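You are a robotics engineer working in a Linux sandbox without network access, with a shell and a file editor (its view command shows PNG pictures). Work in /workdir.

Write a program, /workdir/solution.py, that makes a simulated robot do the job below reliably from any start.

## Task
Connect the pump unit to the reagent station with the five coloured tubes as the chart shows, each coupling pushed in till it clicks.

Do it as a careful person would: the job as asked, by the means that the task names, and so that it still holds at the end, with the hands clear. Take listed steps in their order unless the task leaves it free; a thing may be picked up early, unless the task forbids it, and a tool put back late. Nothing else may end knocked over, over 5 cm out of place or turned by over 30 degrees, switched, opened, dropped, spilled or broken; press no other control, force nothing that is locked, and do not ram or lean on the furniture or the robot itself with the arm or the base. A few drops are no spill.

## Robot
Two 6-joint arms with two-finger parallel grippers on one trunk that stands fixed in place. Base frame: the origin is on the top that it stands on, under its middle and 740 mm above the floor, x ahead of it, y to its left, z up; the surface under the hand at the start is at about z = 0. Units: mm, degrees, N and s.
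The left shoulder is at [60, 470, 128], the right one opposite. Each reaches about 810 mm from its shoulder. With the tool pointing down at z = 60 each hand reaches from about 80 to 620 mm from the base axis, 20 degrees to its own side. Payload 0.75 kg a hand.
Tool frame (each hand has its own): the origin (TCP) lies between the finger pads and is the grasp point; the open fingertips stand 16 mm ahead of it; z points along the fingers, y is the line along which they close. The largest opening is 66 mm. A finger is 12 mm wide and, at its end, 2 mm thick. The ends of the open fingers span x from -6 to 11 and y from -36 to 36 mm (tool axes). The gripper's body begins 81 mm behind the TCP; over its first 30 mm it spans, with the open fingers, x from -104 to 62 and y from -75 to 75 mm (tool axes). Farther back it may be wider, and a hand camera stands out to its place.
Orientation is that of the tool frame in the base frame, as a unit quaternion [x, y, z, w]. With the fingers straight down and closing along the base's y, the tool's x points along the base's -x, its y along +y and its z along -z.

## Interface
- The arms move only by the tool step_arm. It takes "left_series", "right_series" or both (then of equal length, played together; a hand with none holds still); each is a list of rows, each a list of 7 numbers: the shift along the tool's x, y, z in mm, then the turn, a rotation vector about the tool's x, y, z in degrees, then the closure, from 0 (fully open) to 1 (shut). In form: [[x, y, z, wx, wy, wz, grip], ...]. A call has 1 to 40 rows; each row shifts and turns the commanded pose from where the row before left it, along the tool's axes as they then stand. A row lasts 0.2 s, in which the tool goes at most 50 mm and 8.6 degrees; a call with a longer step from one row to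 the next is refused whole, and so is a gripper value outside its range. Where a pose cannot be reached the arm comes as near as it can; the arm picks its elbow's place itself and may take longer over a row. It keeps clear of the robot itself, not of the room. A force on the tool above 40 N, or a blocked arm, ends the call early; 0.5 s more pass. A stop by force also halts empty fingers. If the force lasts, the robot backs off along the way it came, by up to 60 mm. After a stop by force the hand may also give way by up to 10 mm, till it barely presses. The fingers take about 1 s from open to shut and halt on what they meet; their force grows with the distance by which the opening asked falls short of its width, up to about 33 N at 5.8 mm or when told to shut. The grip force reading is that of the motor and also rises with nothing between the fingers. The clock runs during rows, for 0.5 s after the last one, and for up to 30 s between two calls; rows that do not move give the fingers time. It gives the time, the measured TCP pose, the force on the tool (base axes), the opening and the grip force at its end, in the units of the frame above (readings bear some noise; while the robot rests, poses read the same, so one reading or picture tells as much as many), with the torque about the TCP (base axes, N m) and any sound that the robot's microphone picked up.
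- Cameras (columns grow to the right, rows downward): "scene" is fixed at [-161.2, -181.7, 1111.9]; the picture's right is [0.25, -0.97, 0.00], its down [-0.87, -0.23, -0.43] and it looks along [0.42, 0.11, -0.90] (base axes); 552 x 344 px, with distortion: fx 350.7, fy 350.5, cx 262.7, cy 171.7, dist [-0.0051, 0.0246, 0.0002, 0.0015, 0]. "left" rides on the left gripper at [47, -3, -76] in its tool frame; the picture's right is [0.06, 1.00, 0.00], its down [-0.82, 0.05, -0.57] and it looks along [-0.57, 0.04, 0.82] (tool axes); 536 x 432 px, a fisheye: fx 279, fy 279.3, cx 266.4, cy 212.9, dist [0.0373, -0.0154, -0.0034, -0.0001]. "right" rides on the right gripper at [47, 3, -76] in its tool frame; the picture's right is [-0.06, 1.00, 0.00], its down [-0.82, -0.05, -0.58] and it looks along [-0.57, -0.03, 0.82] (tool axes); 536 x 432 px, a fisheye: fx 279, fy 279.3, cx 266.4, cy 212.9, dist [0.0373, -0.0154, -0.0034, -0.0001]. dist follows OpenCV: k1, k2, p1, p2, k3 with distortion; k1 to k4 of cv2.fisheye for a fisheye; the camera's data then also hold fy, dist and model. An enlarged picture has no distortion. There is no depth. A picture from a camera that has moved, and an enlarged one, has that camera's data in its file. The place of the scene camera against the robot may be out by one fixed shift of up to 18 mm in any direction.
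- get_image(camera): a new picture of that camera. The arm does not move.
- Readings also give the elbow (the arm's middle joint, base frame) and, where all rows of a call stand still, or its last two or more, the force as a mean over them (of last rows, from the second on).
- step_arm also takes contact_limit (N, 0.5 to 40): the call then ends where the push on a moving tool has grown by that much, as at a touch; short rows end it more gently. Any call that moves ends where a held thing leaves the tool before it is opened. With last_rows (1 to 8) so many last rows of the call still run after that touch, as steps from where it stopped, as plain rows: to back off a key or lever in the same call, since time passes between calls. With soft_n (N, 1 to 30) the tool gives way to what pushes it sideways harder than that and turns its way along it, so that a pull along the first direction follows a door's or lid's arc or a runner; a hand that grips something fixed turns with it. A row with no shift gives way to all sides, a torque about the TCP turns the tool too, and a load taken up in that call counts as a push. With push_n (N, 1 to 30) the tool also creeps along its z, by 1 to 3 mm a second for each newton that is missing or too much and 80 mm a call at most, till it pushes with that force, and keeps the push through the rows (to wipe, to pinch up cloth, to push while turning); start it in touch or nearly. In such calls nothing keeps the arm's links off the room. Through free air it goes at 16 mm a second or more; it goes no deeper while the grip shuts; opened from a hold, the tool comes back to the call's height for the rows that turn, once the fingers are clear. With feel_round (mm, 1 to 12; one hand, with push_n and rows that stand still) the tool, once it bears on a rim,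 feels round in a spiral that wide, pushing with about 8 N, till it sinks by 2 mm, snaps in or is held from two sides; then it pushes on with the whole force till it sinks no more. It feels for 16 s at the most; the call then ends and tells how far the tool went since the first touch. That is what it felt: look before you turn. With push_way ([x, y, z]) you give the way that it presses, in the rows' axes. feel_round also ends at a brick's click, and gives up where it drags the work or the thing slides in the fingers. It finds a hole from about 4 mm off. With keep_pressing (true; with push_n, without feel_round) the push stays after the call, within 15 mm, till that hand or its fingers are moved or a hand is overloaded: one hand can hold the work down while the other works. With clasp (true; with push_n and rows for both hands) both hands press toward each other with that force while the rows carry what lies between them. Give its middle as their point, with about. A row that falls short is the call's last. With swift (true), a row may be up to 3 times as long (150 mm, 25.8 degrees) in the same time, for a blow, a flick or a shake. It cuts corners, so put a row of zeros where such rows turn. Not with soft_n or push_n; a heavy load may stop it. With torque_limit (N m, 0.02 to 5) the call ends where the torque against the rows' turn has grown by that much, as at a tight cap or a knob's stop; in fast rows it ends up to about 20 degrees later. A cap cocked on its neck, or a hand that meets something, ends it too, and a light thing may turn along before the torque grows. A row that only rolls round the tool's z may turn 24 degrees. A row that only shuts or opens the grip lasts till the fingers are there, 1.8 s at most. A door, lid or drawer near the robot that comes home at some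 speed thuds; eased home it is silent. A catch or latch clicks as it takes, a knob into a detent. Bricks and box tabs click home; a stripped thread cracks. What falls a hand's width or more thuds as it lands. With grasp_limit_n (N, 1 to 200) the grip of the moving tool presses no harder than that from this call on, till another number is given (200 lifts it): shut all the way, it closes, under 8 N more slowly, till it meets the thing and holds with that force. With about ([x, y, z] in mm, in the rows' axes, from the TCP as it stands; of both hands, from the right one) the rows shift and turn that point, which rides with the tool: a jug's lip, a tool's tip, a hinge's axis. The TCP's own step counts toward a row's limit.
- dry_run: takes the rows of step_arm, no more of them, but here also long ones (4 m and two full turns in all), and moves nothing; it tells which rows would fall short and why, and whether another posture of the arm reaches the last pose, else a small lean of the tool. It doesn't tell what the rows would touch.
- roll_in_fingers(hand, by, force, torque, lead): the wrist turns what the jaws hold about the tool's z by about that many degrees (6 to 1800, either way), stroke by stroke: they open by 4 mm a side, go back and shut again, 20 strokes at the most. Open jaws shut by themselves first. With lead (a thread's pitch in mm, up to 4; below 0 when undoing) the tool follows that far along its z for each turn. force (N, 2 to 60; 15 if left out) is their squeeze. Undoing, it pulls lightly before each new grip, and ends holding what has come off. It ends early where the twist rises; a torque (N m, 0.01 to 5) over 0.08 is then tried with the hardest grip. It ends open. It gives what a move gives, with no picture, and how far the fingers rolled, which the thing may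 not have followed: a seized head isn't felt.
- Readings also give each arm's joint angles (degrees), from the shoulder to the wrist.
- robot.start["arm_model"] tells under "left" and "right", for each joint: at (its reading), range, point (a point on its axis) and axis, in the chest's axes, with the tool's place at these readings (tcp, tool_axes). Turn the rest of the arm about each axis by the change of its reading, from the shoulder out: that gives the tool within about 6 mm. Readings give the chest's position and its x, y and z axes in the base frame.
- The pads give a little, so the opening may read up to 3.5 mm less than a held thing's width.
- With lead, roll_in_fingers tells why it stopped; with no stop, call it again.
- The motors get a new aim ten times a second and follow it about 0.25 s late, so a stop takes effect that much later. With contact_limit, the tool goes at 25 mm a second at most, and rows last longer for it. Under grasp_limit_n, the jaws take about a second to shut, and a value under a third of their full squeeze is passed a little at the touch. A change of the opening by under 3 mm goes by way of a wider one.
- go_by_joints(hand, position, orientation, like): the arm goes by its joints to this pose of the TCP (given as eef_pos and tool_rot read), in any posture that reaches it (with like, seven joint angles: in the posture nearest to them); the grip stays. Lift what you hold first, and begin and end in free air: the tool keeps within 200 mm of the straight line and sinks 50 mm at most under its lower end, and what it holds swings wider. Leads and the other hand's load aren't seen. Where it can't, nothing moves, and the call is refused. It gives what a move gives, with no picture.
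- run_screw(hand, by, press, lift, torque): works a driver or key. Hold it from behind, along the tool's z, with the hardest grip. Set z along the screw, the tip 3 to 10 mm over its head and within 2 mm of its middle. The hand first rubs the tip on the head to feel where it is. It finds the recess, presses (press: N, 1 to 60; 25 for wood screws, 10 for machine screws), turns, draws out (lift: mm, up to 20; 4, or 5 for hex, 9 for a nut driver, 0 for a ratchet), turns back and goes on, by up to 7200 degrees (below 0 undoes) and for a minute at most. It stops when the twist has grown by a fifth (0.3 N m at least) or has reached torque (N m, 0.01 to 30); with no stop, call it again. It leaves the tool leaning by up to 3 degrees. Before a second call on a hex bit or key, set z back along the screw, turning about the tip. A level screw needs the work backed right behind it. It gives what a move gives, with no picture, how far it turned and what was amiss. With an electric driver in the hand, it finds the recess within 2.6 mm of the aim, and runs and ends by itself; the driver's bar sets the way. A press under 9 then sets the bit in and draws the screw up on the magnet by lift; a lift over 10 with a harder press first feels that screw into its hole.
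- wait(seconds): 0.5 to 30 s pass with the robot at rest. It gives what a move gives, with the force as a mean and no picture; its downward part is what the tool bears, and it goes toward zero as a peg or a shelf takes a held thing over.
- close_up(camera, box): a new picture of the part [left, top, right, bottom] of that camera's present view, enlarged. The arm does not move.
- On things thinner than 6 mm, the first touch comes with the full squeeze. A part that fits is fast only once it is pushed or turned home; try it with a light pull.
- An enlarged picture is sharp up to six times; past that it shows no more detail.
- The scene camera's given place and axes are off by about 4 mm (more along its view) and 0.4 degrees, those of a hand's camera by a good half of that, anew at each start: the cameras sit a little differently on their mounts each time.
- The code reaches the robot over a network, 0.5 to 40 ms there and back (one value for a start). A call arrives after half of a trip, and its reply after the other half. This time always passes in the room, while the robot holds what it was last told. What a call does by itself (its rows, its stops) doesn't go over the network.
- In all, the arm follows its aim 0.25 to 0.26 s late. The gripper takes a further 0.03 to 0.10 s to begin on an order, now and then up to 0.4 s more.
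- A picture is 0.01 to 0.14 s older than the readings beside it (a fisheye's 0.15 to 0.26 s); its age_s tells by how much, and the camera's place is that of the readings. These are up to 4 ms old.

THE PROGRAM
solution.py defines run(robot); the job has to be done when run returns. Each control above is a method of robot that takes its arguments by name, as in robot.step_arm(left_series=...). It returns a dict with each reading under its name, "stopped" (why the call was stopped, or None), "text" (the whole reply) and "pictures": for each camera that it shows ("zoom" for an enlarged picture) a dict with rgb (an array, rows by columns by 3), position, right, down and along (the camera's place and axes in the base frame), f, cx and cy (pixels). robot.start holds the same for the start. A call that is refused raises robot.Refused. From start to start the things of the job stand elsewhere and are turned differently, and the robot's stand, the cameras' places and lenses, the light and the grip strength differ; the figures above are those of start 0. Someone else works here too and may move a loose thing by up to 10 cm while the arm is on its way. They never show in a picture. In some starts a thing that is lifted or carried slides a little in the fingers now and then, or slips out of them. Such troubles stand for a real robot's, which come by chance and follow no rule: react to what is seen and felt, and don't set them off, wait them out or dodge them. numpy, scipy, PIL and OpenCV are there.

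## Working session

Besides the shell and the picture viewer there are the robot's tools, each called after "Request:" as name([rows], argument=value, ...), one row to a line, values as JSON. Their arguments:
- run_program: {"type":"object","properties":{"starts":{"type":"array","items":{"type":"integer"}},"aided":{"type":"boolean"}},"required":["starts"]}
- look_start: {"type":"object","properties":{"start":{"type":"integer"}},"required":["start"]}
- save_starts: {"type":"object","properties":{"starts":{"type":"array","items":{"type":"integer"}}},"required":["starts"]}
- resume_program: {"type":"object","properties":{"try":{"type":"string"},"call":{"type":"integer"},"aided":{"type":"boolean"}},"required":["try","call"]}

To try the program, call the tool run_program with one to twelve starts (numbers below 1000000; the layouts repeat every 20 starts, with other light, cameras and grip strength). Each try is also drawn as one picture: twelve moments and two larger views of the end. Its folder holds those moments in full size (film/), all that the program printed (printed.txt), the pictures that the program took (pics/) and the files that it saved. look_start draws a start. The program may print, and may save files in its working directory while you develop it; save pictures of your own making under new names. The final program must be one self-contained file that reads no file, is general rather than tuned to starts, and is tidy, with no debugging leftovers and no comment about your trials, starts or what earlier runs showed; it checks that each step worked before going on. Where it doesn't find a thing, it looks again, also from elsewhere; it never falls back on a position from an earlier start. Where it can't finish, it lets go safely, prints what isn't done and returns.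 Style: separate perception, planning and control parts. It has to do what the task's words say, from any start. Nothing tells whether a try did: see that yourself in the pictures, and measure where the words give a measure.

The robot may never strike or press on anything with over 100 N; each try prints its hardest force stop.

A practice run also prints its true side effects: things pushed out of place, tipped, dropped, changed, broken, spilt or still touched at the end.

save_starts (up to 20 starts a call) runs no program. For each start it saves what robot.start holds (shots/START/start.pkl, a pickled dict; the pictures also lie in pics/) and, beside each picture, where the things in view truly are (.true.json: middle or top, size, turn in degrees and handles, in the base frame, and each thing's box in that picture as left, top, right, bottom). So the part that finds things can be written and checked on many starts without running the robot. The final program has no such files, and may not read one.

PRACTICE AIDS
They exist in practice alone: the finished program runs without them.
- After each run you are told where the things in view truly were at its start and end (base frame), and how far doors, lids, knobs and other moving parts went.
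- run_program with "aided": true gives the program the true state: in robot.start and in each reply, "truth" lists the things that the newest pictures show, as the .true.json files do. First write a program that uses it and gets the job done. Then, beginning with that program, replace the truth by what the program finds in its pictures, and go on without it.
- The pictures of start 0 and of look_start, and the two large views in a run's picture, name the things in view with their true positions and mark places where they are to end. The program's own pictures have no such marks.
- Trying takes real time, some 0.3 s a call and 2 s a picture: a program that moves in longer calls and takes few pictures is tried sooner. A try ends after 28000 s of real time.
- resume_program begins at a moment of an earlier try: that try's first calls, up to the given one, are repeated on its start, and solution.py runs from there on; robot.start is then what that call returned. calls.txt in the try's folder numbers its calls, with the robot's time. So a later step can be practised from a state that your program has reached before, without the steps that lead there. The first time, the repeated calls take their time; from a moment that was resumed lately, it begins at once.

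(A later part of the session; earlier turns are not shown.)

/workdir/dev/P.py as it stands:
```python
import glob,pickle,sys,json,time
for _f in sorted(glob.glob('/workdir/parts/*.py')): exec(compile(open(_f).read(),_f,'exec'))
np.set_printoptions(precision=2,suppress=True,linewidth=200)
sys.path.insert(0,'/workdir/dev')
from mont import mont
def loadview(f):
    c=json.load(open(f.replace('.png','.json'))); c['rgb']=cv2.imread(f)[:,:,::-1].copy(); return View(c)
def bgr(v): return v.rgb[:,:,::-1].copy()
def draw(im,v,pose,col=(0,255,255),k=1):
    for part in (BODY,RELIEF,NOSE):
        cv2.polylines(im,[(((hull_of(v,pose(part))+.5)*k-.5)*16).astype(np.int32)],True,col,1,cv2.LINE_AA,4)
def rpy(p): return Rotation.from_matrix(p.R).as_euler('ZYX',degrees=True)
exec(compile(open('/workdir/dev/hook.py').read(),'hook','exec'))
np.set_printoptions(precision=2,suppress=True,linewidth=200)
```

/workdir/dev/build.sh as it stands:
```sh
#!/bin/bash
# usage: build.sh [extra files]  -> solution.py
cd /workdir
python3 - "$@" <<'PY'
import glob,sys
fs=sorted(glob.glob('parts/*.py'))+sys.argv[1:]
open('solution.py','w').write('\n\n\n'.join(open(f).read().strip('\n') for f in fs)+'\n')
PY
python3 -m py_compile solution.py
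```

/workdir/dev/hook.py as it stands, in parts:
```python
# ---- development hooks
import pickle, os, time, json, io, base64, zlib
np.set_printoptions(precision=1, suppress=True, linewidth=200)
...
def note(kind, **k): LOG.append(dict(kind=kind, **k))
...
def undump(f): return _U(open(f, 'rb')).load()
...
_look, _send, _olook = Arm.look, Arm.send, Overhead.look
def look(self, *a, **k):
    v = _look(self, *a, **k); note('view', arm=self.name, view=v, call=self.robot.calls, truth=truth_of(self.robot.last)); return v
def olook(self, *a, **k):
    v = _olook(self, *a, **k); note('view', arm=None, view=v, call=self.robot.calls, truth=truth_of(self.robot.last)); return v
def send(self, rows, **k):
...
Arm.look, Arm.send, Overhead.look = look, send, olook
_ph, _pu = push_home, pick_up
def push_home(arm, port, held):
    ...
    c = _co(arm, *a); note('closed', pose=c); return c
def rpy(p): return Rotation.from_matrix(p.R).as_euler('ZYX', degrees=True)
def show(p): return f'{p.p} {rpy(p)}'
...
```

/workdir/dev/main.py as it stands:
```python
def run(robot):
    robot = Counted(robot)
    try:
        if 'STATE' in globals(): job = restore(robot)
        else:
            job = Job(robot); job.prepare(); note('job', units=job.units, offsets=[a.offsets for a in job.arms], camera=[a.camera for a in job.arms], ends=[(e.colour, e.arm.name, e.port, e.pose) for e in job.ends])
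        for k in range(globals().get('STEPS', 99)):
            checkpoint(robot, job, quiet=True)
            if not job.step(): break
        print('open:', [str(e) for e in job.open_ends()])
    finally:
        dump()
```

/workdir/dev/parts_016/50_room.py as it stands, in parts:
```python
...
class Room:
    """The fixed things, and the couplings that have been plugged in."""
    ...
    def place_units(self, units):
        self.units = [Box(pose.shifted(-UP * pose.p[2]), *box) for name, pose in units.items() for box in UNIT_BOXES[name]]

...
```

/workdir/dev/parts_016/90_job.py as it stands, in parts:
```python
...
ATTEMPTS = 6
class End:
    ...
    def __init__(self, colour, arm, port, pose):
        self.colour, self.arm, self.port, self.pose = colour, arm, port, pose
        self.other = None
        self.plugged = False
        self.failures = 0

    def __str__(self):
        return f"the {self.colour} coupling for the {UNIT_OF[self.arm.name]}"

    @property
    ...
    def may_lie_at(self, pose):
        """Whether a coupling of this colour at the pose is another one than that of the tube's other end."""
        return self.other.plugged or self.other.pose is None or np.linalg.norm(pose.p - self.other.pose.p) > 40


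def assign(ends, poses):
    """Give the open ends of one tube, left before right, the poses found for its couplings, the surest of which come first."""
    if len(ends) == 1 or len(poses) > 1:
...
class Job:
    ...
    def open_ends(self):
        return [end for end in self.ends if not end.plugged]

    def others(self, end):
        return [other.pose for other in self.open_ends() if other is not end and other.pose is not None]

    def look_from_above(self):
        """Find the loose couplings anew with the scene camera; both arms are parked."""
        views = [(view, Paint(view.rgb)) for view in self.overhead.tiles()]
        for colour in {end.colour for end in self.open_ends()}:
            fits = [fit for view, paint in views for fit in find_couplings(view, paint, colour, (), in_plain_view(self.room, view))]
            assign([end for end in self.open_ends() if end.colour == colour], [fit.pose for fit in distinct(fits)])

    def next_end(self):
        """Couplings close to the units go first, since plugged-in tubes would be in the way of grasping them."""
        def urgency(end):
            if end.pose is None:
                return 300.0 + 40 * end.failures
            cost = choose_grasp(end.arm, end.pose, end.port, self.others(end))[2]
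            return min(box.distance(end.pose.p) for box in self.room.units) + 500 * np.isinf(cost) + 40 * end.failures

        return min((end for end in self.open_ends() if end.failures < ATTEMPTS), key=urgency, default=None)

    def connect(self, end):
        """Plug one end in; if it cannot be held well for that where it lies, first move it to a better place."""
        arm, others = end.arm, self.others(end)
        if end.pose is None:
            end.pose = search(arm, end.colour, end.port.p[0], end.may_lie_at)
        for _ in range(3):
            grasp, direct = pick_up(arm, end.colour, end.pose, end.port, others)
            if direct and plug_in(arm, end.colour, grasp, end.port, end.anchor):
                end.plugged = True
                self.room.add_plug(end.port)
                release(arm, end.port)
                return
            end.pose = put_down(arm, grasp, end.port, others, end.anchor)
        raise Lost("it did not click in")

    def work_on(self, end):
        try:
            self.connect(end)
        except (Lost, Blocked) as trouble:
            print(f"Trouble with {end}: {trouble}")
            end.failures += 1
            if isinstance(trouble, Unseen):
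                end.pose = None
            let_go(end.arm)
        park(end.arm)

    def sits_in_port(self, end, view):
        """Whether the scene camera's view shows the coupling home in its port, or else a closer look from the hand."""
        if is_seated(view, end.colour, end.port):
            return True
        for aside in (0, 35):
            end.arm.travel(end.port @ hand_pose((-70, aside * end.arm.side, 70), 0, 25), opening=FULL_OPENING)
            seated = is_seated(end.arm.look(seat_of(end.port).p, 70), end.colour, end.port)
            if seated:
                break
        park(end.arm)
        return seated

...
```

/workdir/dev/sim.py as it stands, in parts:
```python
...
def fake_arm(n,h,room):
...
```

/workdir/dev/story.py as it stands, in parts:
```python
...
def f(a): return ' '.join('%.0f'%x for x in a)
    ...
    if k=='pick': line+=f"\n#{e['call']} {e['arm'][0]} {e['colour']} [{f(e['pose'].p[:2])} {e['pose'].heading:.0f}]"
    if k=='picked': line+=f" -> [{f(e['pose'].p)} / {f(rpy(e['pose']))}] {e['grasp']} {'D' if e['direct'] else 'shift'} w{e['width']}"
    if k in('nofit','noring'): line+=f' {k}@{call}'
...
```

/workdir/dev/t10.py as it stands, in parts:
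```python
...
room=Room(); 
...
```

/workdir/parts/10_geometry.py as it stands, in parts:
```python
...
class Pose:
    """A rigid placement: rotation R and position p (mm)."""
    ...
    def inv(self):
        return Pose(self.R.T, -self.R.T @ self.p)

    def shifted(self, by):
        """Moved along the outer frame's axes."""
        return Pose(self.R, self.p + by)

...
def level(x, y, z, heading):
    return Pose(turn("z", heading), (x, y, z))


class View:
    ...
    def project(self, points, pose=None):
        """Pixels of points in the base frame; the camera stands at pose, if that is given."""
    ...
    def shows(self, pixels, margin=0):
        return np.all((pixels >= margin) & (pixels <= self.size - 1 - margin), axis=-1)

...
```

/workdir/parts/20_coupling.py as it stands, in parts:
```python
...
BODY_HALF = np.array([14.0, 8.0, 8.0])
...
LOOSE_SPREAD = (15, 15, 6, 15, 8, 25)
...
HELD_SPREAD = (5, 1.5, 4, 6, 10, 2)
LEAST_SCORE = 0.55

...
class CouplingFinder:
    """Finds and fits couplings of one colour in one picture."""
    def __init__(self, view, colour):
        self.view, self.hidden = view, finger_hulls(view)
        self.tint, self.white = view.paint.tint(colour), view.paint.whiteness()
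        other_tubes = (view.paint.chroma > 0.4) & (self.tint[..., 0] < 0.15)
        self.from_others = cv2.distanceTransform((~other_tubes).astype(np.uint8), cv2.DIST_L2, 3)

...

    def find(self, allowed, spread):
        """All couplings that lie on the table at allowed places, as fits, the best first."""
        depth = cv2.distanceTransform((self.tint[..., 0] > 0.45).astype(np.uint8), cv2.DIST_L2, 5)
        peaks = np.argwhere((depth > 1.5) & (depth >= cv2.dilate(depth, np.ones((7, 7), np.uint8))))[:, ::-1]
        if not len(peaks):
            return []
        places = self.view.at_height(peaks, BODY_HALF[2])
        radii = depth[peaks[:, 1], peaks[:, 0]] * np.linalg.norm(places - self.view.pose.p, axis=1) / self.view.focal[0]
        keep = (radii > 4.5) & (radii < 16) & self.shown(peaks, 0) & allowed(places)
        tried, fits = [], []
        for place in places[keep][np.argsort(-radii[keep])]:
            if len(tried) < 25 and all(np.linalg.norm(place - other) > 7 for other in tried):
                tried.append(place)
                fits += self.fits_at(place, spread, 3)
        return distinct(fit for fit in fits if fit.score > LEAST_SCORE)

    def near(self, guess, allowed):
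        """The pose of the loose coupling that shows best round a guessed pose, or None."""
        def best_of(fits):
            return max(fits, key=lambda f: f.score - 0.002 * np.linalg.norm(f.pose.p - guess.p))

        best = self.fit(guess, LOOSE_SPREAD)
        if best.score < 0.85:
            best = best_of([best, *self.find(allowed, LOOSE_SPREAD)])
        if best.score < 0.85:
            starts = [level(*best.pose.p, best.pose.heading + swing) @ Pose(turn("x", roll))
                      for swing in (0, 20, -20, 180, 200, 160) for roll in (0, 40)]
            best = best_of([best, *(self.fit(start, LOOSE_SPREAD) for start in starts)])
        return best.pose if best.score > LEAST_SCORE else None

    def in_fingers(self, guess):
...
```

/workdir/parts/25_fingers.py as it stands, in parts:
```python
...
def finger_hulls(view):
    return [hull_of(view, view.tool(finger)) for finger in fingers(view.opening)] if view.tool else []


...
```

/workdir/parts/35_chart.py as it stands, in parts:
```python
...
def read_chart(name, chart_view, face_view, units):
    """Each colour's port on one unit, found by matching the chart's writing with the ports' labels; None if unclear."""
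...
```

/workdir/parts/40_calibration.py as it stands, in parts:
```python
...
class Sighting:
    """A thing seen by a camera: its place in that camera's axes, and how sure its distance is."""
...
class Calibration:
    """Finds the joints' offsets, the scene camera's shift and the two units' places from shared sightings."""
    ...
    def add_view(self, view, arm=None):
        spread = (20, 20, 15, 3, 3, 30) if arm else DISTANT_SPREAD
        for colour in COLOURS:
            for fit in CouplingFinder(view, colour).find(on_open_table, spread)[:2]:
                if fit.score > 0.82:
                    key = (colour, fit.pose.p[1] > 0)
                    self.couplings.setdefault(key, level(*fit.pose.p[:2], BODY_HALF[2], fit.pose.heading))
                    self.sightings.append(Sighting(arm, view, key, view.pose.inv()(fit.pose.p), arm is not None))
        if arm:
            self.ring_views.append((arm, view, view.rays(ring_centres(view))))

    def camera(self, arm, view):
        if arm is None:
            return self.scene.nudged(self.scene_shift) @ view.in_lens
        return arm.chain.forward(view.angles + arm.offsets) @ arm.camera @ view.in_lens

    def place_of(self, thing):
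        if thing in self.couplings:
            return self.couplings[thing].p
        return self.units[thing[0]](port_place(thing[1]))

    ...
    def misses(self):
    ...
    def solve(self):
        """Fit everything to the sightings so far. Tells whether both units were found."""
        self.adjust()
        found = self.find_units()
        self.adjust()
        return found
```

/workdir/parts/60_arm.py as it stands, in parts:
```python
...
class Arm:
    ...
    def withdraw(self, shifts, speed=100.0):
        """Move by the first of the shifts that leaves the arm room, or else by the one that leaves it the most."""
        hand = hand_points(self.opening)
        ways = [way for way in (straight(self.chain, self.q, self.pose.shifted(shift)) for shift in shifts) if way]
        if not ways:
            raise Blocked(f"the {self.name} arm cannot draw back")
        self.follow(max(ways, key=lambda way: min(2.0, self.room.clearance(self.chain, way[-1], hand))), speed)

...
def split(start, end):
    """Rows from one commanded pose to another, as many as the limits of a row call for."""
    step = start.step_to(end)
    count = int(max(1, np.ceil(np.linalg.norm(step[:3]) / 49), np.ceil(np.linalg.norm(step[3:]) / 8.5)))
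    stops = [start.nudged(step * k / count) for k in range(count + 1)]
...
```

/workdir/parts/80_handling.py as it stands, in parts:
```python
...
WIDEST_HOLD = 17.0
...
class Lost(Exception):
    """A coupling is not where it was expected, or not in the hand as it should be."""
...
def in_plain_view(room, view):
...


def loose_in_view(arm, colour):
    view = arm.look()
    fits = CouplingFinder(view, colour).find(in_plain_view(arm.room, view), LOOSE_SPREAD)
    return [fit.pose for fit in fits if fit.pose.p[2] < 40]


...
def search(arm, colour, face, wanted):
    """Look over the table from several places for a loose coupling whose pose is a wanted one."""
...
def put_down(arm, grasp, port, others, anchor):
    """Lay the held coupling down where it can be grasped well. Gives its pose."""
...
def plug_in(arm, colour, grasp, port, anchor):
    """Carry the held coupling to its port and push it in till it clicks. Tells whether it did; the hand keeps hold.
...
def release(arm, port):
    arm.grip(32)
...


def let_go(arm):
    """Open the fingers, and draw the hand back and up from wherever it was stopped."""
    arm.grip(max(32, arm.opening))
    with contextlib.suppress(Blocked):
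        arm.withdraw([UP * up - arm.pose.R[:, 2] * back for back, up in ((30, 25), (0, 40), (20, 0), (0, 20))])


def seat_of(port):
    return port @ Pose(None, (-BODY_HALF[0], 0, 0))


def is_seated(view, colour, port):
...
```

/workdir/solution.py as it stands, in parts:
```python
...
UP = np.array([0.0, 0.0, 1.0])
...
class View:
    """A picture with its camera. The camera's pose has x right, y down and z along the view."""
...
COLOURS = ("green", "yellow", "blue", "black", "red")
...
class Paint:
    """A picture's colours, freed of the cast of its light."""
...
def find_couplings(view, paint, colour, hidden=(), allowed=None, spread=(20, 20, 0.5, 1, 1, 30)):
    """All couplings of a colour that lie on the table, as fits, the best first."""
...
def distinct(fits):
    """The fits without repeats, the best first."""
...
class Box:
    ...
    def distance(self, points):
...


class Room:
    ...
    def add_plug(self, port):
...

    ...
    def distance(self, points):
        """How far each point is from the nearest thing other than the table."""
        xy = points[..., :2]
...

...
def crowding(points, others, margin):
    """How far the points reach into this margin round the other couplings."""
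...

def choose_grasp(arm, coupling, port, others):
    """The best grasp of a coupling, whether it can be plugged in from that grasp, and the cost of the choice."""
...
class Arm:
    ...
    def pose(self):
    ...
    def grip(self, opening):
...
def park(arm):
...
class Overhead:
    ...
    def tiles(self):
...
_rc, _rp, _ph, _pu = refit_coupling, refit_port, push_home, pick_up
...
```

```bash
cd /workdir && python3 - <<'E'
def sub(p,old,new):
    s=open(p).read(); assert old in s,(p,old); open(p,'w').write(s.replace(old,new))
p='parts/90_job.py'
sub(p,'''        self.failures = 0

''','''        self.failures = 0
        self.failed_grasps = []
        self.empty_places = []

''')
sub(p,'''        return self.other.plugged or self.other.pose is None or np.linalg.norm(pose.p - self.other.pose.p) > 40
''','''        return self.other.plugged or self.other.pose is None or np.linalg.norm(pose.p - self.other.pose.p) > 40

    def was_sought_at(self, pose):
        return any(np.linalg.norm(pose.p - place) < 20 for place in self.empty_places)
''')
sub(p,'''        views = [(view, Paint(view.rgb)) for view in self.overhead.tiles()]
        for colour in {end.colour for end in self.open_ends()}:
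            fits = [fit for view, paint in views for fit in find_couplings(view, paint, colour, (), in_plain_view(self.room, view))]
            assign([end for end in self.open_ends() if end.colour == colour], [fit.pose for fit in distinct(fits)])
''','''        views = self.overhead.tiles()
        for colour in COLOURS:
            ends = [end for end in self.open_ends() if end.colour == colour]
            fits = distinct(fit for view in views if ends
                            for fit in CouplingFinder(view, colour).find(in_plain_view(self.room, view), DISTANT_SPREAD))
            assign(ends, [fit.pose for fit in fits if not any(end.was_sought_at(fit.pose) for end in ends)])

    def grasp_for(self, end, pose):
        return choose_grasp(end.arm, pose, end.port, self.others(end), end.failed_grasps)
''')
s=open(p).read()
a=s.index('    def next_end'); b=s.index('    def sits_in_port')
s=s[:a]+'''    def next_end(self):
        """Couplings close to the units go first, since plugged-in tubes would be in the way of grasping them.

        Those that are hemmed in by others, or that have given trouble, wait."""
        def delay(end):
            if end.pose is None:
                return 300.0
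            grasp, _ = self.grasp_for(end, end.pose)
            if grasp is None:
                return 600.0
            return min(box.distance(end.pose.p) for box in self.room.units) + 25 * grasp.crowding(end.pose, self.others(end))

        waiting = [end for end in self.open_ends() if end.failures < ATTEMPTS]
        return min(waiting, key=lambda end: delay(end) + 40 * end.failures, default=None)

    def connect(self, end):
        """Plug one end in; if it cannot be held well for that where it lies, first move it to a better place."""
        arm = end.arm
        if end.pose is None:
            end.pose = search(arm, end.colour, end.port.p[0], end.may_lie_at)
        for _ in range(3):
            end.pose, grasp, direct = hover_over(arm, end.colour, end.pose, functools.partial(self.grasp_for, end))
            end.failed_grasps.append(grasp)
            pick_up(arm, end.colour, grasp, end.pose)
            if not direct or arm.opening < WIDEST_HOLD:
                end.failed_grasps.clear()
            if direct and arm.opening < WIDEST_HOLD and plug_in(arm, end.colour, grasp, end.port, end.anchor):
                end.plugged = True
                self.room.add_plug(end.port)
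                release(arm, end.port)
                return
            end.pose = put_down(arm, grasp, end.port, self.others(end), end.anchor)
        raise Lost("three grasps have not got it into its port")

    def work_on(self, end):
        try:
            self.connect(end)
            park(end.arm)
        except (Lost, Blocked) as trouble:
            print(f"Trouble with {end}: {trouble}")
            end.failures += 1
            if isinstance(trouble, Unseen):
                end.empty_places.append(end.pose.p)
                end.pose = None
            retire(end.arm)

'''+s[b:]
open(p,'w').write(s)
p='parts/80_handling.py'
s=open(p).read()
a=s.index('def let_go'); b=s.index('def seat_of')
s=s[:a]+'''def retire(arm):
    """Let go, draw the hand back from wherever it was stopped, and park it."""
    arm.grip(max(32, arm.opening))
    retreats = [(30, 25), (0, 40), (20, 0), (0, 20)]
    for k in range(len(retreats)):
        with contextlib.suppress(Blocked):
            arm.withdraw([UP * up - arm.pose.R[:, 2] * back for back, up in retreats[k:]])
            return park(arm)
    park(arm)


'''+s[b:]
open(p,'w').write(s)
sub('dev/run.py','''                let_go(arm)
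                park(arm)
''','''                retire(arm)
''')
# hooks
p='dev/hook.py'; s=open(p).read()
a=s.index('_ph, _pu = push_home'); b=s.index('def rpy(p)')
s=s[:a]+'''_ph, _pu, _ho, _rp, _near, _inf = push_home, pick_up, hover_over, refit_port, CouplingFinder.near, CouplingFinder.in_fingers
def push_home(arm, port, held):
    note('push', port=port, held=held); r = _ph(arm, port, held); note('pushed', ok=r[0]); return r
def hover_over(arm, colour, coupling, *a):
    note('pick', arm=arm.name, colour=colour, pose=coupling, call=arm.robot.calls)
    p, g, d = _ho(arm, colour, coupling, *a); note('chosen', grasp=(g.pitch, g.roll, int(g.flipped), g.opening, int(g.along)), direct=d, pose=p); return p, g, d
def pick_up(arm, *a):
    _pu(arm, *a); note('picked', width=arm.opening)
def refit_port(*a):
    p = _rp(*a); note('ring' if p else 'noring', pose=p, args=a[1:]); return p
def near(self, guess, allowed):
    p = _near(self, guess, allowed); note('fit' if p else 'nofit', pose=p, args=(self.colour, [guess], (12,))); return p
def in_fingers(self, guess):
    p = _inf(self, guess); note('fit' if p else 'nofit', pose=p, args=(self.colour, [guess], (5,))); return p
_ci = CouplingFinder.__init__
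def _init(self, view, colour): _ci(self, view, colour); self.colour = colour
CouplingFinder.near, CouplingFinder.in_fingers, CouplingFinder.__init__ = near, in_fingers, _init
View.__getstate__ = lambda self: {k: v for k, v in self.__dict__.items() if k != 'paint'}
'''+s[b:]
s=s.replace("v = _look(self, *a, **k); note('view', arm=self.name, view=v,","v = _look(self, *a, **k); note('view', arm=self.name, view=copy.copy(v),").replace("note('view', arm=None, view=v,","note('view', arm=None, view=copy.copy(v),").replace("import pickle,","import copy, pickle,")
open(p,'w').write(s)
p='dev/story.py'; s=open(p).read()
s=s.replace('''    if k=='picked': line+=f" -> [{f(e['pose'].p)} / {f(rpy(e['pose']))}] {e['grasp']} {'D' if e['direct'] else 'shift'} w{e['width']}"''','''    if k=='chosen': line+=f" -> [{f(e['pose'].p)} / {f(rpy(e['pose']))}] {e['grasp']} {'D' if e['direct'] else 'shift'}"
    if k=='picked': line+=f" w{e['width']}"''')
open(p,'w').write(s)
E
dev/build.sh dev/hook.py dev/main.py && python3 -m pyflakes solution.py 2>/dev/null | head
cat > dev/t20.py <<'E'
exec(open('/workdir/dev/P.py').read())
for run in sorted(glob.glob('runs/016_*')):
    for e in undump(run+'/log.pkl'):
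        if e['kind']=='send' and e['stopped']: print(run,e['call'],e['stopped'],'||',e['text'][:400])
E
python3 dev/t20.py; cat dev/t10.py dev/replay.py dev/sim.py
```

```text
runs/016_start0 88 stopped in row 3 (left hand): the force on the tool passed its limit at 46 N (the readings are from after the stop); the commanded pose is now the measured one || stops so far: 1, the hardest at 46 N | stopped in row 3 (left hand): the force on the tool passed its limit at 46 N (the readings are from after the stop); the commanded pose is now the measured one
runs/016_start9 313 stopped in row 4 (right hand): the held thing left the tool; the commanded pose is now the measured one || stopped in row 4 (right hand): the held thing left the tool; the commanded pose is now the measured one
exec(open('/workdir/dev/sim.py').read())
np.set_printoptions(precision=1,suppress=True,linewidth=200)
L=undump('runs/015_start1/log.pkl'); J=[e for e in L if e['kind']=='job'][0]
V=[e['view'] for e in L if e['kind']=='view'][-6:]
for v in V: v.tool=None
ims=[bgr(v) for v in V]
for col,arm,port,_ in J['ends']:
    for v,im in zip(V,ims):
        if v.shows(v.project(port.p),30):
            p=see_in_port(v,col,port); print(col,arm,p and (seat_of(port).inv()(p.p),rpy(p)))
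            if p: draw(im,v,p)
mont(ims[3:],'v/a.png',3,500)
room=Room(); 
for face in (310,460):
  room.place_units({'pump':level(face,160,60,0),'station':level(face,-160,60,0)}); a=fake_arm(0,'left',room)
  for y, x in itertools.product((330, 150, -20), (face - 120, 140)):
        for heading, pitch in ((0, 0), (60, -15)):
            q=postures(a.chain,own_side(a,(x,y,150),heading,pitch)); print(None if q is None else round(room.clearance(a.chain,q,hand_points(66))),end=' ')
  print()
exec(open('/workdir/dev/sim.py').read())
def replay(folder,n):
    L=undump(folder+'/log.pkl')
    room=Room(); arms={h:fake_arm(n,h,room) for h in ('left','right')}
    C=[e for e in L if e['kind']=='cal'][0]
    for a,c in zip(arms.values(),C['camera']): a.camera=c
    start=arms['left'].robot.start
    cal=Calibration(list(arms.values()),View(start['pictures']['scene']).pose)
    for e in L:
        if e['kind']=='cal': break
        if e['kind']=='view': cal.add_view(e['view'],arms.get(e['arm']))
    return L,arms,cal
# kinematic stand-in for the robot, for checking routes offline
exec(open('/workdir/dev/P.py').read())
class Fake:
    def __init__(s,start): s.start=start
def fake_arm(n,h,room):
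    start=pickle.load(open(f'/workdir/shots/{n}/start.pkl','rb'))
    a=Arm(Fake(start),h,room)
    a.log=[]
    def send(rows):
        for r in rows: a.command=a.command.nudged(r)
        a.log.append(len(rows))
        return {'stopped':None}
    f=a.follow
    def follow(path,**o):
        r=f(path,**o); a.angles=path[-1]-a.offsets; a.read=a.chain.forward(a.angles); a.path=path; return r
    a.send=send; a.follow=follow
    return a
```

```bash
cd /workdir && cat > dev/t21.py <<'E'
# replay of the survey + overhead looks + seated checks
exec(open('/workdir/dev/sim.py').read())
np.set_printoptions(precision=1,suppress=True,linewidth=220)
for run in sorted(glob.glob('runs/016_*'))[int(sys.argv[1])::2]:
    n=int(run.split('start')[1]); L=undump(run+'/log.pkl'); J=[e for e in L if e['kind']=='job'][0]
    room=Room(); arms={h:fake_arm(n,h,room) for h in ('left','right')}
    start=arms['left'].robot.start
    cal=Calibration(list(arms.values()),View(start['pictures']['scene']).pose)
    V=[e for e in L[:L.index(J)] if e['kind']=='view']; t=time.time()
    for h,c in zip(('left','right'),J['camera']):
        vs=[e['view'] for e in V if e['arm']==h]
        sh=[s for s in map(fingertip_shift,vs[:4]) if s is not None]; arms[h].camera=c.shifted(-np.median(sh,0)+ np.median([v.in_lens.R@v.in_lens.p for v in vs[:4]],0)@c.R.T)
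    for e in V[:16]:
        v=e['view']
        if e['arm']:
            v.in_lens=Pose() if v.fisheye else Pose(v.in_lens.R); v.pose=v.tool@arms[e['arm']].camera@v.in_lens
        else: v.tool=None
        cal.add_view(v,arms.get(e['arm']))
    ok=cal.solve(); cal.solve(); m=np.linalg.norm(cal.misses(),axis=1)
    print(run,ok,len(cal.couplings),sum(s.thing in cal.couplings for s in cal.sightings),'miss',np.percentile(m,[50,90,100]),[(u.p,round(u.heading,1)) for u in cal.units.values()],'old',[u.p for u in J['units'].values()],round(time.time()-t))
    print('   chart',[read_chart(nm,V[k]['view'],V[f]['view'],cal.units) for nm,k,f in (('pump',16,14),('station',17,15))] if len(V)==18 else len(V))
    room.place_units(J['units'])
    O=[e for e in L[L.index(J):] if e['kind']=='view' and e['arm'] is None]
    for e in O: e['view'].tool=None
    line=''
    for k in range(0,len(O)-5,6)[::3]:
        line+=f"\n   #{O[k]['call']}"
        for col in COLOURS:
            fits=distinct(f for e in O[k:k+6] for f in CouplingFinder(e['view'],col).find(in_plain_view(room,e['view']),DISTANT_SPREAD))
            line+=f" {col[:3]}:"+','.join(f"{f.score*100:.0f}"+(f"@{f.pose.p[0]:.0f}/{f.pose.p[1]:.0f}" if f.score<.8 else '') for f in fits)
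    print(line[1:])
    print('   seated',[int(any(is_seated(e['view'],col,port) for e in O[-2:] if e['view'].shows(e['view'].project(port.p),20))) for col,arm,port,_ in J['ends']],flush=True)
E
(python3 dev/t21.py 0 > v/o0.txt 2>&1 &  python3 dev/t21.py 1 > v/o1.txt 2>&1; wait); cat v/o0.txt v/o1.txt
```

```text
Still running in the background as job /tmp/bash_jobs.1000/c2c6946c04ab (pid 4381).
```

```bash
cd /workdir && cat v/o0.txt v/o1.txt
```

```text
runs/016_start0 True 10 51 miss [  0.5   3.1 295.3] [(array([309. , 207.4,  61. ]), -0.4), (array([ 307.5, -113.7,   61.7]), -0.5)] old [array([308.6, 207.1,  60.5]), array([ 306.8, -114.3,   60.9])] 65
   chart [{'green': 0, 'yellow': 1, 'blue': 2, 'black': 3, 'red': 4}, {'green': 1, 'yellow': 3, 'blue': 0, 'black': 4, 'red': 2}]
   #78 gre:100,60@315/-54 yel:100,98 blu:100,99 bla:100,97 red:100,100
   #188 gre:98,60@315/-54 yel:100,98 blu:100,99 bla:100,58@4/-45 red:98,60@316/-111
   #329 gre:99 yel:100,98 blu:60@316/3,58@61/216 bla:100,57@4/-45,57@415/-269 red:60@316/-111
   #382 gre:99 yel:100,98 blu:60@316/3 bla:100,58@3/-45 red:60@316/-111
   #464 gre:100,71@315/-54 yel:98 blu:78@64/215,60@316/3 bla:63@306/-232,57@4/-45 red:
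   #545 gre:98,71@315/-54 yel:60@314/-168 blu:60@316/3 bla:62@306/-231 red:60@316/-111
   seated [0, 1, 1, 1, 1, 1, 1, 1, 1, 0]
runs/016_start13 True 10 64 miss [  0.7   3.2 138.5] [(array([459.2, 163.7,  63. ]), -0.1), (array([ 459.8, -159.1,   61.2]), -0.3)] old [array([458.6, 164.3,  62.5]), array([ 459.2, -158.6,   60.4])] 42
   chart [{'green': 0, 'yellow': 1, 'blue': 2, 'black': 3, 'red': 4}, {'green': 1, 'yellow': 3, 'blue': 0, 'black': 4, 'red': 2}]
   #81 gre:100,98 yel:100,98 blu:100,75@459/188 bla:99,97 red:100,99
   #205 gre:100,98 yel:100,99 blu:72@459/188,67@460/-38 bla:100,94 red:69@461/-153,68@460/72
   #296 gre:66@461/-96,63@460/302 yel:100,99 blu:75@459/188,68@461/-38 bla:100 red:68@460/72,68@461/-154
   seated [1, 1, 1, 1, 1, 1, 1, 1, 1, 1]
runs/016_start15 True 10 60 miss [ 0.5  3.1 32.9] [(array([456.5, 110.6,  61.3]), 0.4), (array([ 457.2, -209.7,   61.5]), 0.3)] old [array([457.1, 110.8,  61.2]), array([ 457.7, -209.9,   60.9])] 48
   chart [{'green': 0, 'yellow': 1, 'blue': 2, 'black': 3, 'red': 4}, {'green': 1, 'yellow': 3, 'blue': 0, 'black': 4, 'red': 2}]
   #98 gre:100,100 yel:100,98 blu:100,98 bla:100,59@455/76 red:100,100
   #198 gre:100,98 yel:100,98 blu:98,93 bla:64@295/-92,61@455/76,61@447/-214,60@289/-116 red:68@460/-206,64@458/20
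   #284 gre:73@454/247,66@459/-149 yel:100,99 blu:100,98 bla:62@456/76,61@301/-45 red:66@460/-206,62@458/20
   #397 gre:72@454/247,66@459/-148 yel:97,65@460/-264 blu:64@459/-91,64@456/134 bla:64@462/-321 red:66@460/-206,65@458/20
   seated [1, 1, 1, 1, 1, 1, 1, 1, 1, 1]
runs/016_start3 True 10 50 miss [0.3 1.7 3.6] [(array([462.8, 166.8,  62.5]), 0.7), (array([ 465.8, -151.2,   62.4]), 0.9)] old [array([462.3, 167.9,  61.3]), array([ 465.7, -149.5,   61.4])] 49
   chart [{'green': 0, 'yellow': 1, 'blue': 2, 'black': 3, 'red': 4}, {'green': 1, 'yellow': 3, 'blue': 0, 'black': 4, 'red': 2}]
   #53 gre:100,100 yel:99,99 blu:100,100 bla:100,99 red:99,99
   #166 gre:100,100 yel:99,99 blu:99,67@468/-32 bla:100,100 red:63@459/-147,61@466/76
   #291 gre:100,99 yel:99,98 blu:72@467/-33,68@465/188 bla:99 red:62@466/76,60@469/-145
   #383 gre:69@468/-89,59@463/299 yel:99,98 blu:72@467/-33,66@465/187 bla:61@473/-257,58@356/104 red:62@466/76,60@469/-145
   seated [1, 1, 1, 1, 1, 1, 1, 1, 1, 1]
runs/016_start7 True 10 41 miss [  0.5   3.2 172. ] [(array([357.3, 109.9,  61.8]), -0.1), (array([ 357.2, -211.5,   61.2]), 0.0)] old [array([362.9, 105.7,  62.4]), array([ 360.6, -214.9,   60.8])] 52
   chart [{'green': 0, 'yellow': 1, 'blue': 2, 'black': 3, 'red': 4}, {'green': 1, 'yellow': 3, 'blue': 0, 'black': 4, 'red': 2}]
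   #76 gre:100,99 yel:100,99 blu:100,100 bla:100 red:100
   #216 gre:100,99 yel:100,99 blu:100,96 bla:100,100 red:
   #314 gre:100,100 yel:100,99 blu: bla:100,92 red:
   #419 gre:100,100 yel:100,99 blu:100,67@373/109 bla:100,93 red:
   #557 gre:99 yel:100,99 blu:90,67@373/109 bla:91 red:
   #682 gre:66@373/222,62@369/-171 yel:99 blu:83,67@372/109 bla:95 red:
   #881 gre:65@373/222,62@369/-171 yel:100 blu:67@372/108,58@322/-113 bla:79@253/82,57@205/54 red:
   #1042 gre:65@373/222 yel: blu:79@323/-118,67@372/108 bla:85 red:
   seated [1, 1, 1, 1, 1, 0, 1, 1, 0, 1]
runs/016_start12 True 10 45 miss [  0.5   4.8 244.2] [(array([356. , 107.8,  61.9]), -0.6), (array([ 352.4, -212.8,   61.9]), -0.6)] old [array([356.6, 108. ,  61.3]), array([ 352.9, -212.8,   61.6])] 58
   chart [{'green': 0, 'yellow': 1, 'blue': 2, 'black': 3, 'red': 4}, {'green': 1, 'yellow': 3, 'blue': 0, 'black': 4, 'red': 2}]
   #82 gre:100,100 yel:99,99 blu:100,100 bla:100 red:100,99
   #237 gre:99,98 yel:99,99 blu:100,89 bla:100,56@124/-205 red:66@365/-5
   #453 gre:90,65@367/222 yel:99,99 blu:100,89 bla:99 red:61@361/-227
   #541 gre: yel:100 blu:98,66@366/109 bla:63@344/-329 red:66@365/-5,61@361/-227
   #638 gre: yel: blu:67@366/109 bla:56@342/-331 red:66@365/-5,61@361/-227
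   seated [1, 1, 1, 1, 1, 1, 1, 1, 1, 1]
runs/016_start14 True 10 51 miss [  0.4   2.6 192.1] [(array([357.7, 109.4,  62.4]), -0.2), (array([ 357.3, -212. ,   61.9]), -0.0)] old [array([358.7, 109.5,  61.9]), array([ 357.6, -211.6,   61.5])] 49
   chart [{'green': 0, 'yellow': 1, 'blue': 2, 'black': 3, 'red': 4}, {'green': 1, 'yellow': 3, 'blue': 0, 'black': 4, 'red': 2}]
   #75 gre:99,98 yel:100,89 blu:100,99 bla:100,95 red:100
   #184 gre:99,98 yel:100,93 blu: bla:100,86 red:
   #307 gre:99 yel:100 blu: bla: red:
   seated [1, 1, 1, 1, 1, 1, 1, 1, 1, 1]
runs/016_start16 True 10 54 miss [  0.4   3.  231.1] [(array([361.9, 109.1,  62. ]), -0.1), (array([ 360.3, -210.6,   61.4]), -0.6)] old [array([361.9, 109.6,  61.8]), array([ 360.4, -210.1,   61.2])] 59
   chart [{'green': 0, 'yellow': 1, 'blue': 2, 'black': 3, 'red': 4}, {'green': 1, 'yellow': 3, 'blue': 0, 'black': 4, 'red': 2}]
   #79 gre:99,99 yel:98,97 blu:100,95 bla:100,100 red:100
   #202 gre:100,100 yel:99,98 blu: bla:100,99 red:
   #281 gre:98 yel:99,98 blu: bla:99,55@360/-321 red:
   #382 gre: yel:98 blu: bla: red:
   seated [1, 0, 1, 1, 1, 1, 1, 1, 1, 1]
runs/016_start5 True 10 55 miss [  0.4   3.2 122.4] [(array([406.3, 112.1,  62. ]), 0.4), (array([ 408.8, -208.8,   61.2]), 0.4)] old [array([407.5, 112. ,  61.7]), array([ 410.1, -209.1,   60.7])] 66
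   chart [{'green': 0, 'yellow': 1, 'blue': 2, 'black': 3, 'red': 4}, {'green': 1, 'yellow': 3, 'blue': 0, 'black': 4, 'red': 2}]
   #76 gre:100,99 yel:100,100 blu:100,100 bla:94,61@395/-211 red:99,61@413/-202
   #119 gre:100,100 yel:100,100 blu:100,100 bla:94,61@395/-211 red:100,61@413/-202
   #226 gre:100,99 yel:100,97 blu:98,59@413/-88 bla:99,56@405/-1 red:70@412/21,61@413/-201
   #313 gre:100,98 yel:100,97 blu:71@411/134,59@413/-88 bla: red:71@412/21,63@404/-202
   #368 gre:99,59@413/-145 yel:100,97 blu:71@411/134,59@413/-88 bla: red:70@412/21,63@404/-202
   #457 gre:99,59@413/-145 yel:59@413/-258,59@409/189 blu:71@411/133,59@413/-88 bla: red:72@412/21,64@404/-202
   seated [1, 1, 1, 1, 1, 1, 1, 0, 1, 1]
```

```bash
cd /workdir && kill -- -$(cat /tmp/bash_jobs.1000/c2c6946c04ab/pid) 2>/dev/null; python3 - <<'E'
def sub(p,old,new):
    s=open(p).read(); assert old in s,(p,old); open(p,'w').write(s.replace(old,new))
p='parts/20_coupling.py'
sub(p,'''    def find(self, allowed, spread):
        """All couplings that lie on the table at allowed places, as fits, the best first."""''','''    def find(self, allowed, spread, least=SURE_SCORE):
        """All couplings that lie on the table at allowed places and score this well, as fits, the best first."""''')
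sub(p,"if fit.score > LEAST_SCORE)","if fit.score > least)")
sub(p,"*self.find(allowed, LOOSE_SPREAD)])","*self.find(allowed, LOOSE_SPREAD, LEAST_SCORE)])")
sub(p,"LEAST_SCORE = 0.55","LEAST_SCORE, SURE_SCORE = 0.55, 0.75")
sub('parts/40_calibration.py','''.find(on_open_table, spread)[:2]:
                if fit.score > 0.82:
                    key = (colour, fit.pose.p[1] > 0)
                    self.couplings.setdefault(key, level(*fit.pose.p[:2], BODY_HALF[2], fit.pose.heading))
                    self.sightings.append(Sighting(arm, view, key, view.pose.inv()(fit.pose.p), arm is not None))
''','''.find(on_open_table, spread, 0.85)[:2]:
                key = (colour, fit.pose.p[1] > 0)
                self.couplings.setdefault(key, level(*fit.pose.p[:2], BODY_HALF[2], fit.pose.heading))
                self.sightings.append(Sighting(arm, view, key, view.pose.inv()(fit.pose.p), arm is not None))
''')
s=open('dev/t21.py').read()
s=s[:s.index("    print('   chart'")].replace("[int(sys.argv[1])::2]","[int(sys.argv[1]):5:2]")+'''    for s,mm in zip(cal.sightings,m):
        if mm>6: print('    ',s.arm and s.arm.name,[e['view'] for e in V].index(s.view),s.thing,round(mm),cal.camera(s.arm,s.view)(s.way*s.distance),cal.place_of(s.thing))
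'''
open('dev/t22.py','w').write(s)
E
(python3 dev/t22.py 0 > v/o0.txt 2>&1 &  python3 dev/t22.py 1 > v/o1.txt 2>&1; wait); cat v/o0.txt v/o1.txt | cut -c1-150
```

```text
runs/016_start0 True 10 47 miss [  0.5   2.3 295.9] [(array([309.1, 207.6,  61.3]), -0.4), (array([ 307.7, -113.7,   61.8]), -0.6)] old [array([308.6,
     right 11 ('black', np.True_) 296 [331.   -1.5  49.4] [269.5 356.8   8. ]
runs/016_start13 True 10 60 miss [  0.7   2.6 138.5] [(array([459.3, 163.6,  63.1]), -0.1), (array([ 459.8, -159.2,   61.3]), -0.3)] old [array([458.6
     left 6 ('black', np.False_) 76 [ 543.1 -241.9   22.7] [ 311.7 -248.4    8. ]
     left 6 ('black', np.False_) 62 [ 540.6 -308.7   23.4] [ 311.7 -248.4    8. ]
     left 8 ('black', np.True_) 139 [490.4 174.7  49.8] [288.3 333.8   8. ]
     left 9 ('black', np.True_) 8 [270.3 313.8  27.3] [288.3 333.8   8. ]
     left 9 ('red', np.True_) 7 [336.1 308.3  24.5] [361.6 324.    8. ]
     right 11 ('black', np.False_) 56 [ 523.9 -318.4   41. ] [ 311.7 -248.4    8. ]
runs/016_start15 True 10 56 miss [ 0.4  3.  33.2] [(array([456.6, 110.6,  61.4]), 0.4), (array([ 457.2, -209.7,   61.7]), 0.3)] old [array([457.1, 110
     left 7 ('green', np.True_) 7 [314.4 100.5  28.7] [343.6 113.5   8. ]
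     left 8 ('green', np.True_) 7 [317.  109.1  34.5] [343.6 113.5   8. ]
     left 8 ('black', np.True_) 12 [384.8 140.6  46.2] [444.3 155.5   8. ]
     right 10 ('black', np.True_) 33 [517.9 290.8  33.3] [444.3 155.5   8. ]
     right 10 ('black', np.True_) 26 [527.8 234.   29.1] [444.3 155.5   8. ]
     right 11 ('black', np.True_) 31 [496.1 188.9  50.3] [444.3 155.5   8. ]
     right 11 ('black', np.True_) 11 [382.  123.   39.5] [444.3 155.5   8. ]
runs/016_start12 True 10 38 miss [  0.4   3.3 244.4] [(array([357. , 107.7,  61.8]), -0.5), (array([ 353.4, -212.9,   61.8]), -0.6)] old [array([356.6
     left 6 ('black', np.False_) 144 [ 435.3 -199.1    9.5] [ 229.6 -420.5    8. ]
     left 6 ('black', np.True_) 57 [384.4 224.3  45.4] [420.8 149.7   8. ]
     left 7 ('black', np.True_) 43 [335.6 146.5   7. ] [420.8 149.7   8. ]
     left 7 ('black', np.True_) 21 [381.7 117.8  51.4] [420.8 149.7   8. ]
     right 10 ('black', np.True_) 50 [410.6  39.6  26.3] [420.8 149.7   8. ]
     right 11 ('black', np.False_) 244 [ 381.5 -115.3   49.4] [ 229.6 -420.5    8. ]
runs/016_start14 True 10 48 miss [  0.4   2.3 192.3] [(array([357.9, 109.4,  62.5]), -0.2), (array([ 357.4, -212. ,   62. ]), -0.0)] old [array([358.7
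     left 6 ('black', np.True_) 149 [381.2 165.6  47.2] [227.2 342.4   8. ]
     left 7 ('black', np.True_) 192 [382.2 119.3  51.7] [227.2 342.4   8. ]
     right 11 ('black', np.False_) 144 [ 384.9 -113.9   50.6] [ 187.5 -234.9    8. ]
```

```bash
cd /workdir && python3 - <<'E'
def sub(p,old,new):
    s=open(p).read(); assert old in s,(p,old); open(p,'w').write(s.replace(old,new))
p='parts/20_coupling.py'
sub(p,'''        self.view, self.hidden = view, finger_hulls(view)
''','''        self.view, self.colour, self.hidden = view, colour, finger_hulls(view)
''')
sub(p,'''        return distinct(fit for fit in fits if fit.score > least)
''','''        return distinct(fit for fit in fits if fit.score > least and self.is_credible(fit))

    def is_credible(self, fit):
        """Whether a fit lies near the table and, as shadows and lettering are black too, a black one shows its nose."""
        return fit.pose.p[2] < 40 and (self.colour != "black" or (fit.found[2] >= 10 and fit.support[2] > 0.5))
''')
sub(p,'''            return max(fits, key=lambda f: f.score - 0.002 * np.linalg.norm(f.pose.p - guess.p))
''','''            return max(fits, key=lambda f: f.score - 0.002 * np.linalg.norm(f.pose.p - guess.p))
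''')
sub(p,'''            best = best_of([best, *(self.fit(start, LOOSE_SPREAD) for start in starts)])
        return best.pose if best.score > LEAST_SCORE else None
''','''            best = best_of([best, *filter(self.is_credible, (self.fit(start, LOOSE_SPREAD) for start in starts))])
        return best.pose if best.score > LEAST_SCORE else None
''')
p='parts/80_handling.py'
sub(p,'''    fits = CouplingFinder(view, colour).find(in_plain_view(arm.room, view), LOOSE_SPREAD)
    return [fit.pose for fit in fits if fit.pose.p[2] < 40]
''','''    return [fit.pose for fit in CouplingFinder(view, colour).find(in_plain_view(arm.room, view), LOOSE_SPREAD)]
''')
p='dev/hook.py'
sub(p,'''_ci = CouplingFinder.__init__
def _init(self, view, colour): _ci(self, view, colour); self.colour = colour
CouplingFinder.near, CouplingFinder.in_fingers, CouplingFinder.__init__ = near, in_fingers, _init
''','''CouplingFinder.near, CouplingFinder.in_fingers = near, in_fingers
''')
E
(python3 dev/t22.py 0 > v/o0.txt 2>&1 &  python3 dev/t22.py 1 > v/o1.txt 2>&1; wait); cat v/o0.txt v/o1.txt | cut -c1-150; dev/build.sh dev/hook.py dev/main.py
```

```text
runs/016_start0 True 10 45 miss [0.4 2.1 4.3] [(array([308.9, 207.4,  61.2]), -0.3), (array([ 307.8, -114.1,   61.6]), -0.6)] old [array([308.6, 207.1
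runs/016_start13 True 10 56 miss [0.6 2.2 6.6] [(array([459.6, 163.7,  63.2]), -0.1), (array([ 460. , -159.2,   61.4]), -0.3)] old [array([458.6, 164.
     left 9 ('red', np.True_) 7 [336.2 308.2  24.6] [361.9 324.1   8. ]
runs/016_start15 True 10 53 miss [0.4 2.2 7.5] [(array([456.8, 110.8,  61.6]), 0.4), (array([ 457.6, -209.6,   61.8]), 0.3)] old [array([457.1, 110.8,
     left 7 ('green', np.True_) 7 [314.6 100.7  28.9] [343.9 113.8   8. ]
     left 8 ('green', np.True_) 8 [317.2 109.3  34.6] [343.9 113.8   8. ]
runs/016_start12 True 10 33 miss [0.4 1.8 4.3] [(array([357.3, 107.8,  62. ]), -0.5), (array([ 353.6, -213. ,   62. ]), -0.6)] old [array([356.6, 108.
runs/016_start14 True 10 45 miss [0.4 2.1 5.3] [(array([357.8, 109.4,  62.6]), -0.2), (array([ 357.4, -212. ,   62.1]), -0.0)] old [array([358.7, 109.
```

```bash
cd /workdir && dev/build.sh dev/hook.py dev/main.py && rm -rf dev/parts_017 && cp -r parts dev/parts_017 && df -h /workdir | tail -1 && du -sh runs
```

```text
/dev/vda        252G  4.7G   77G   6% /
2.5G	runs
```

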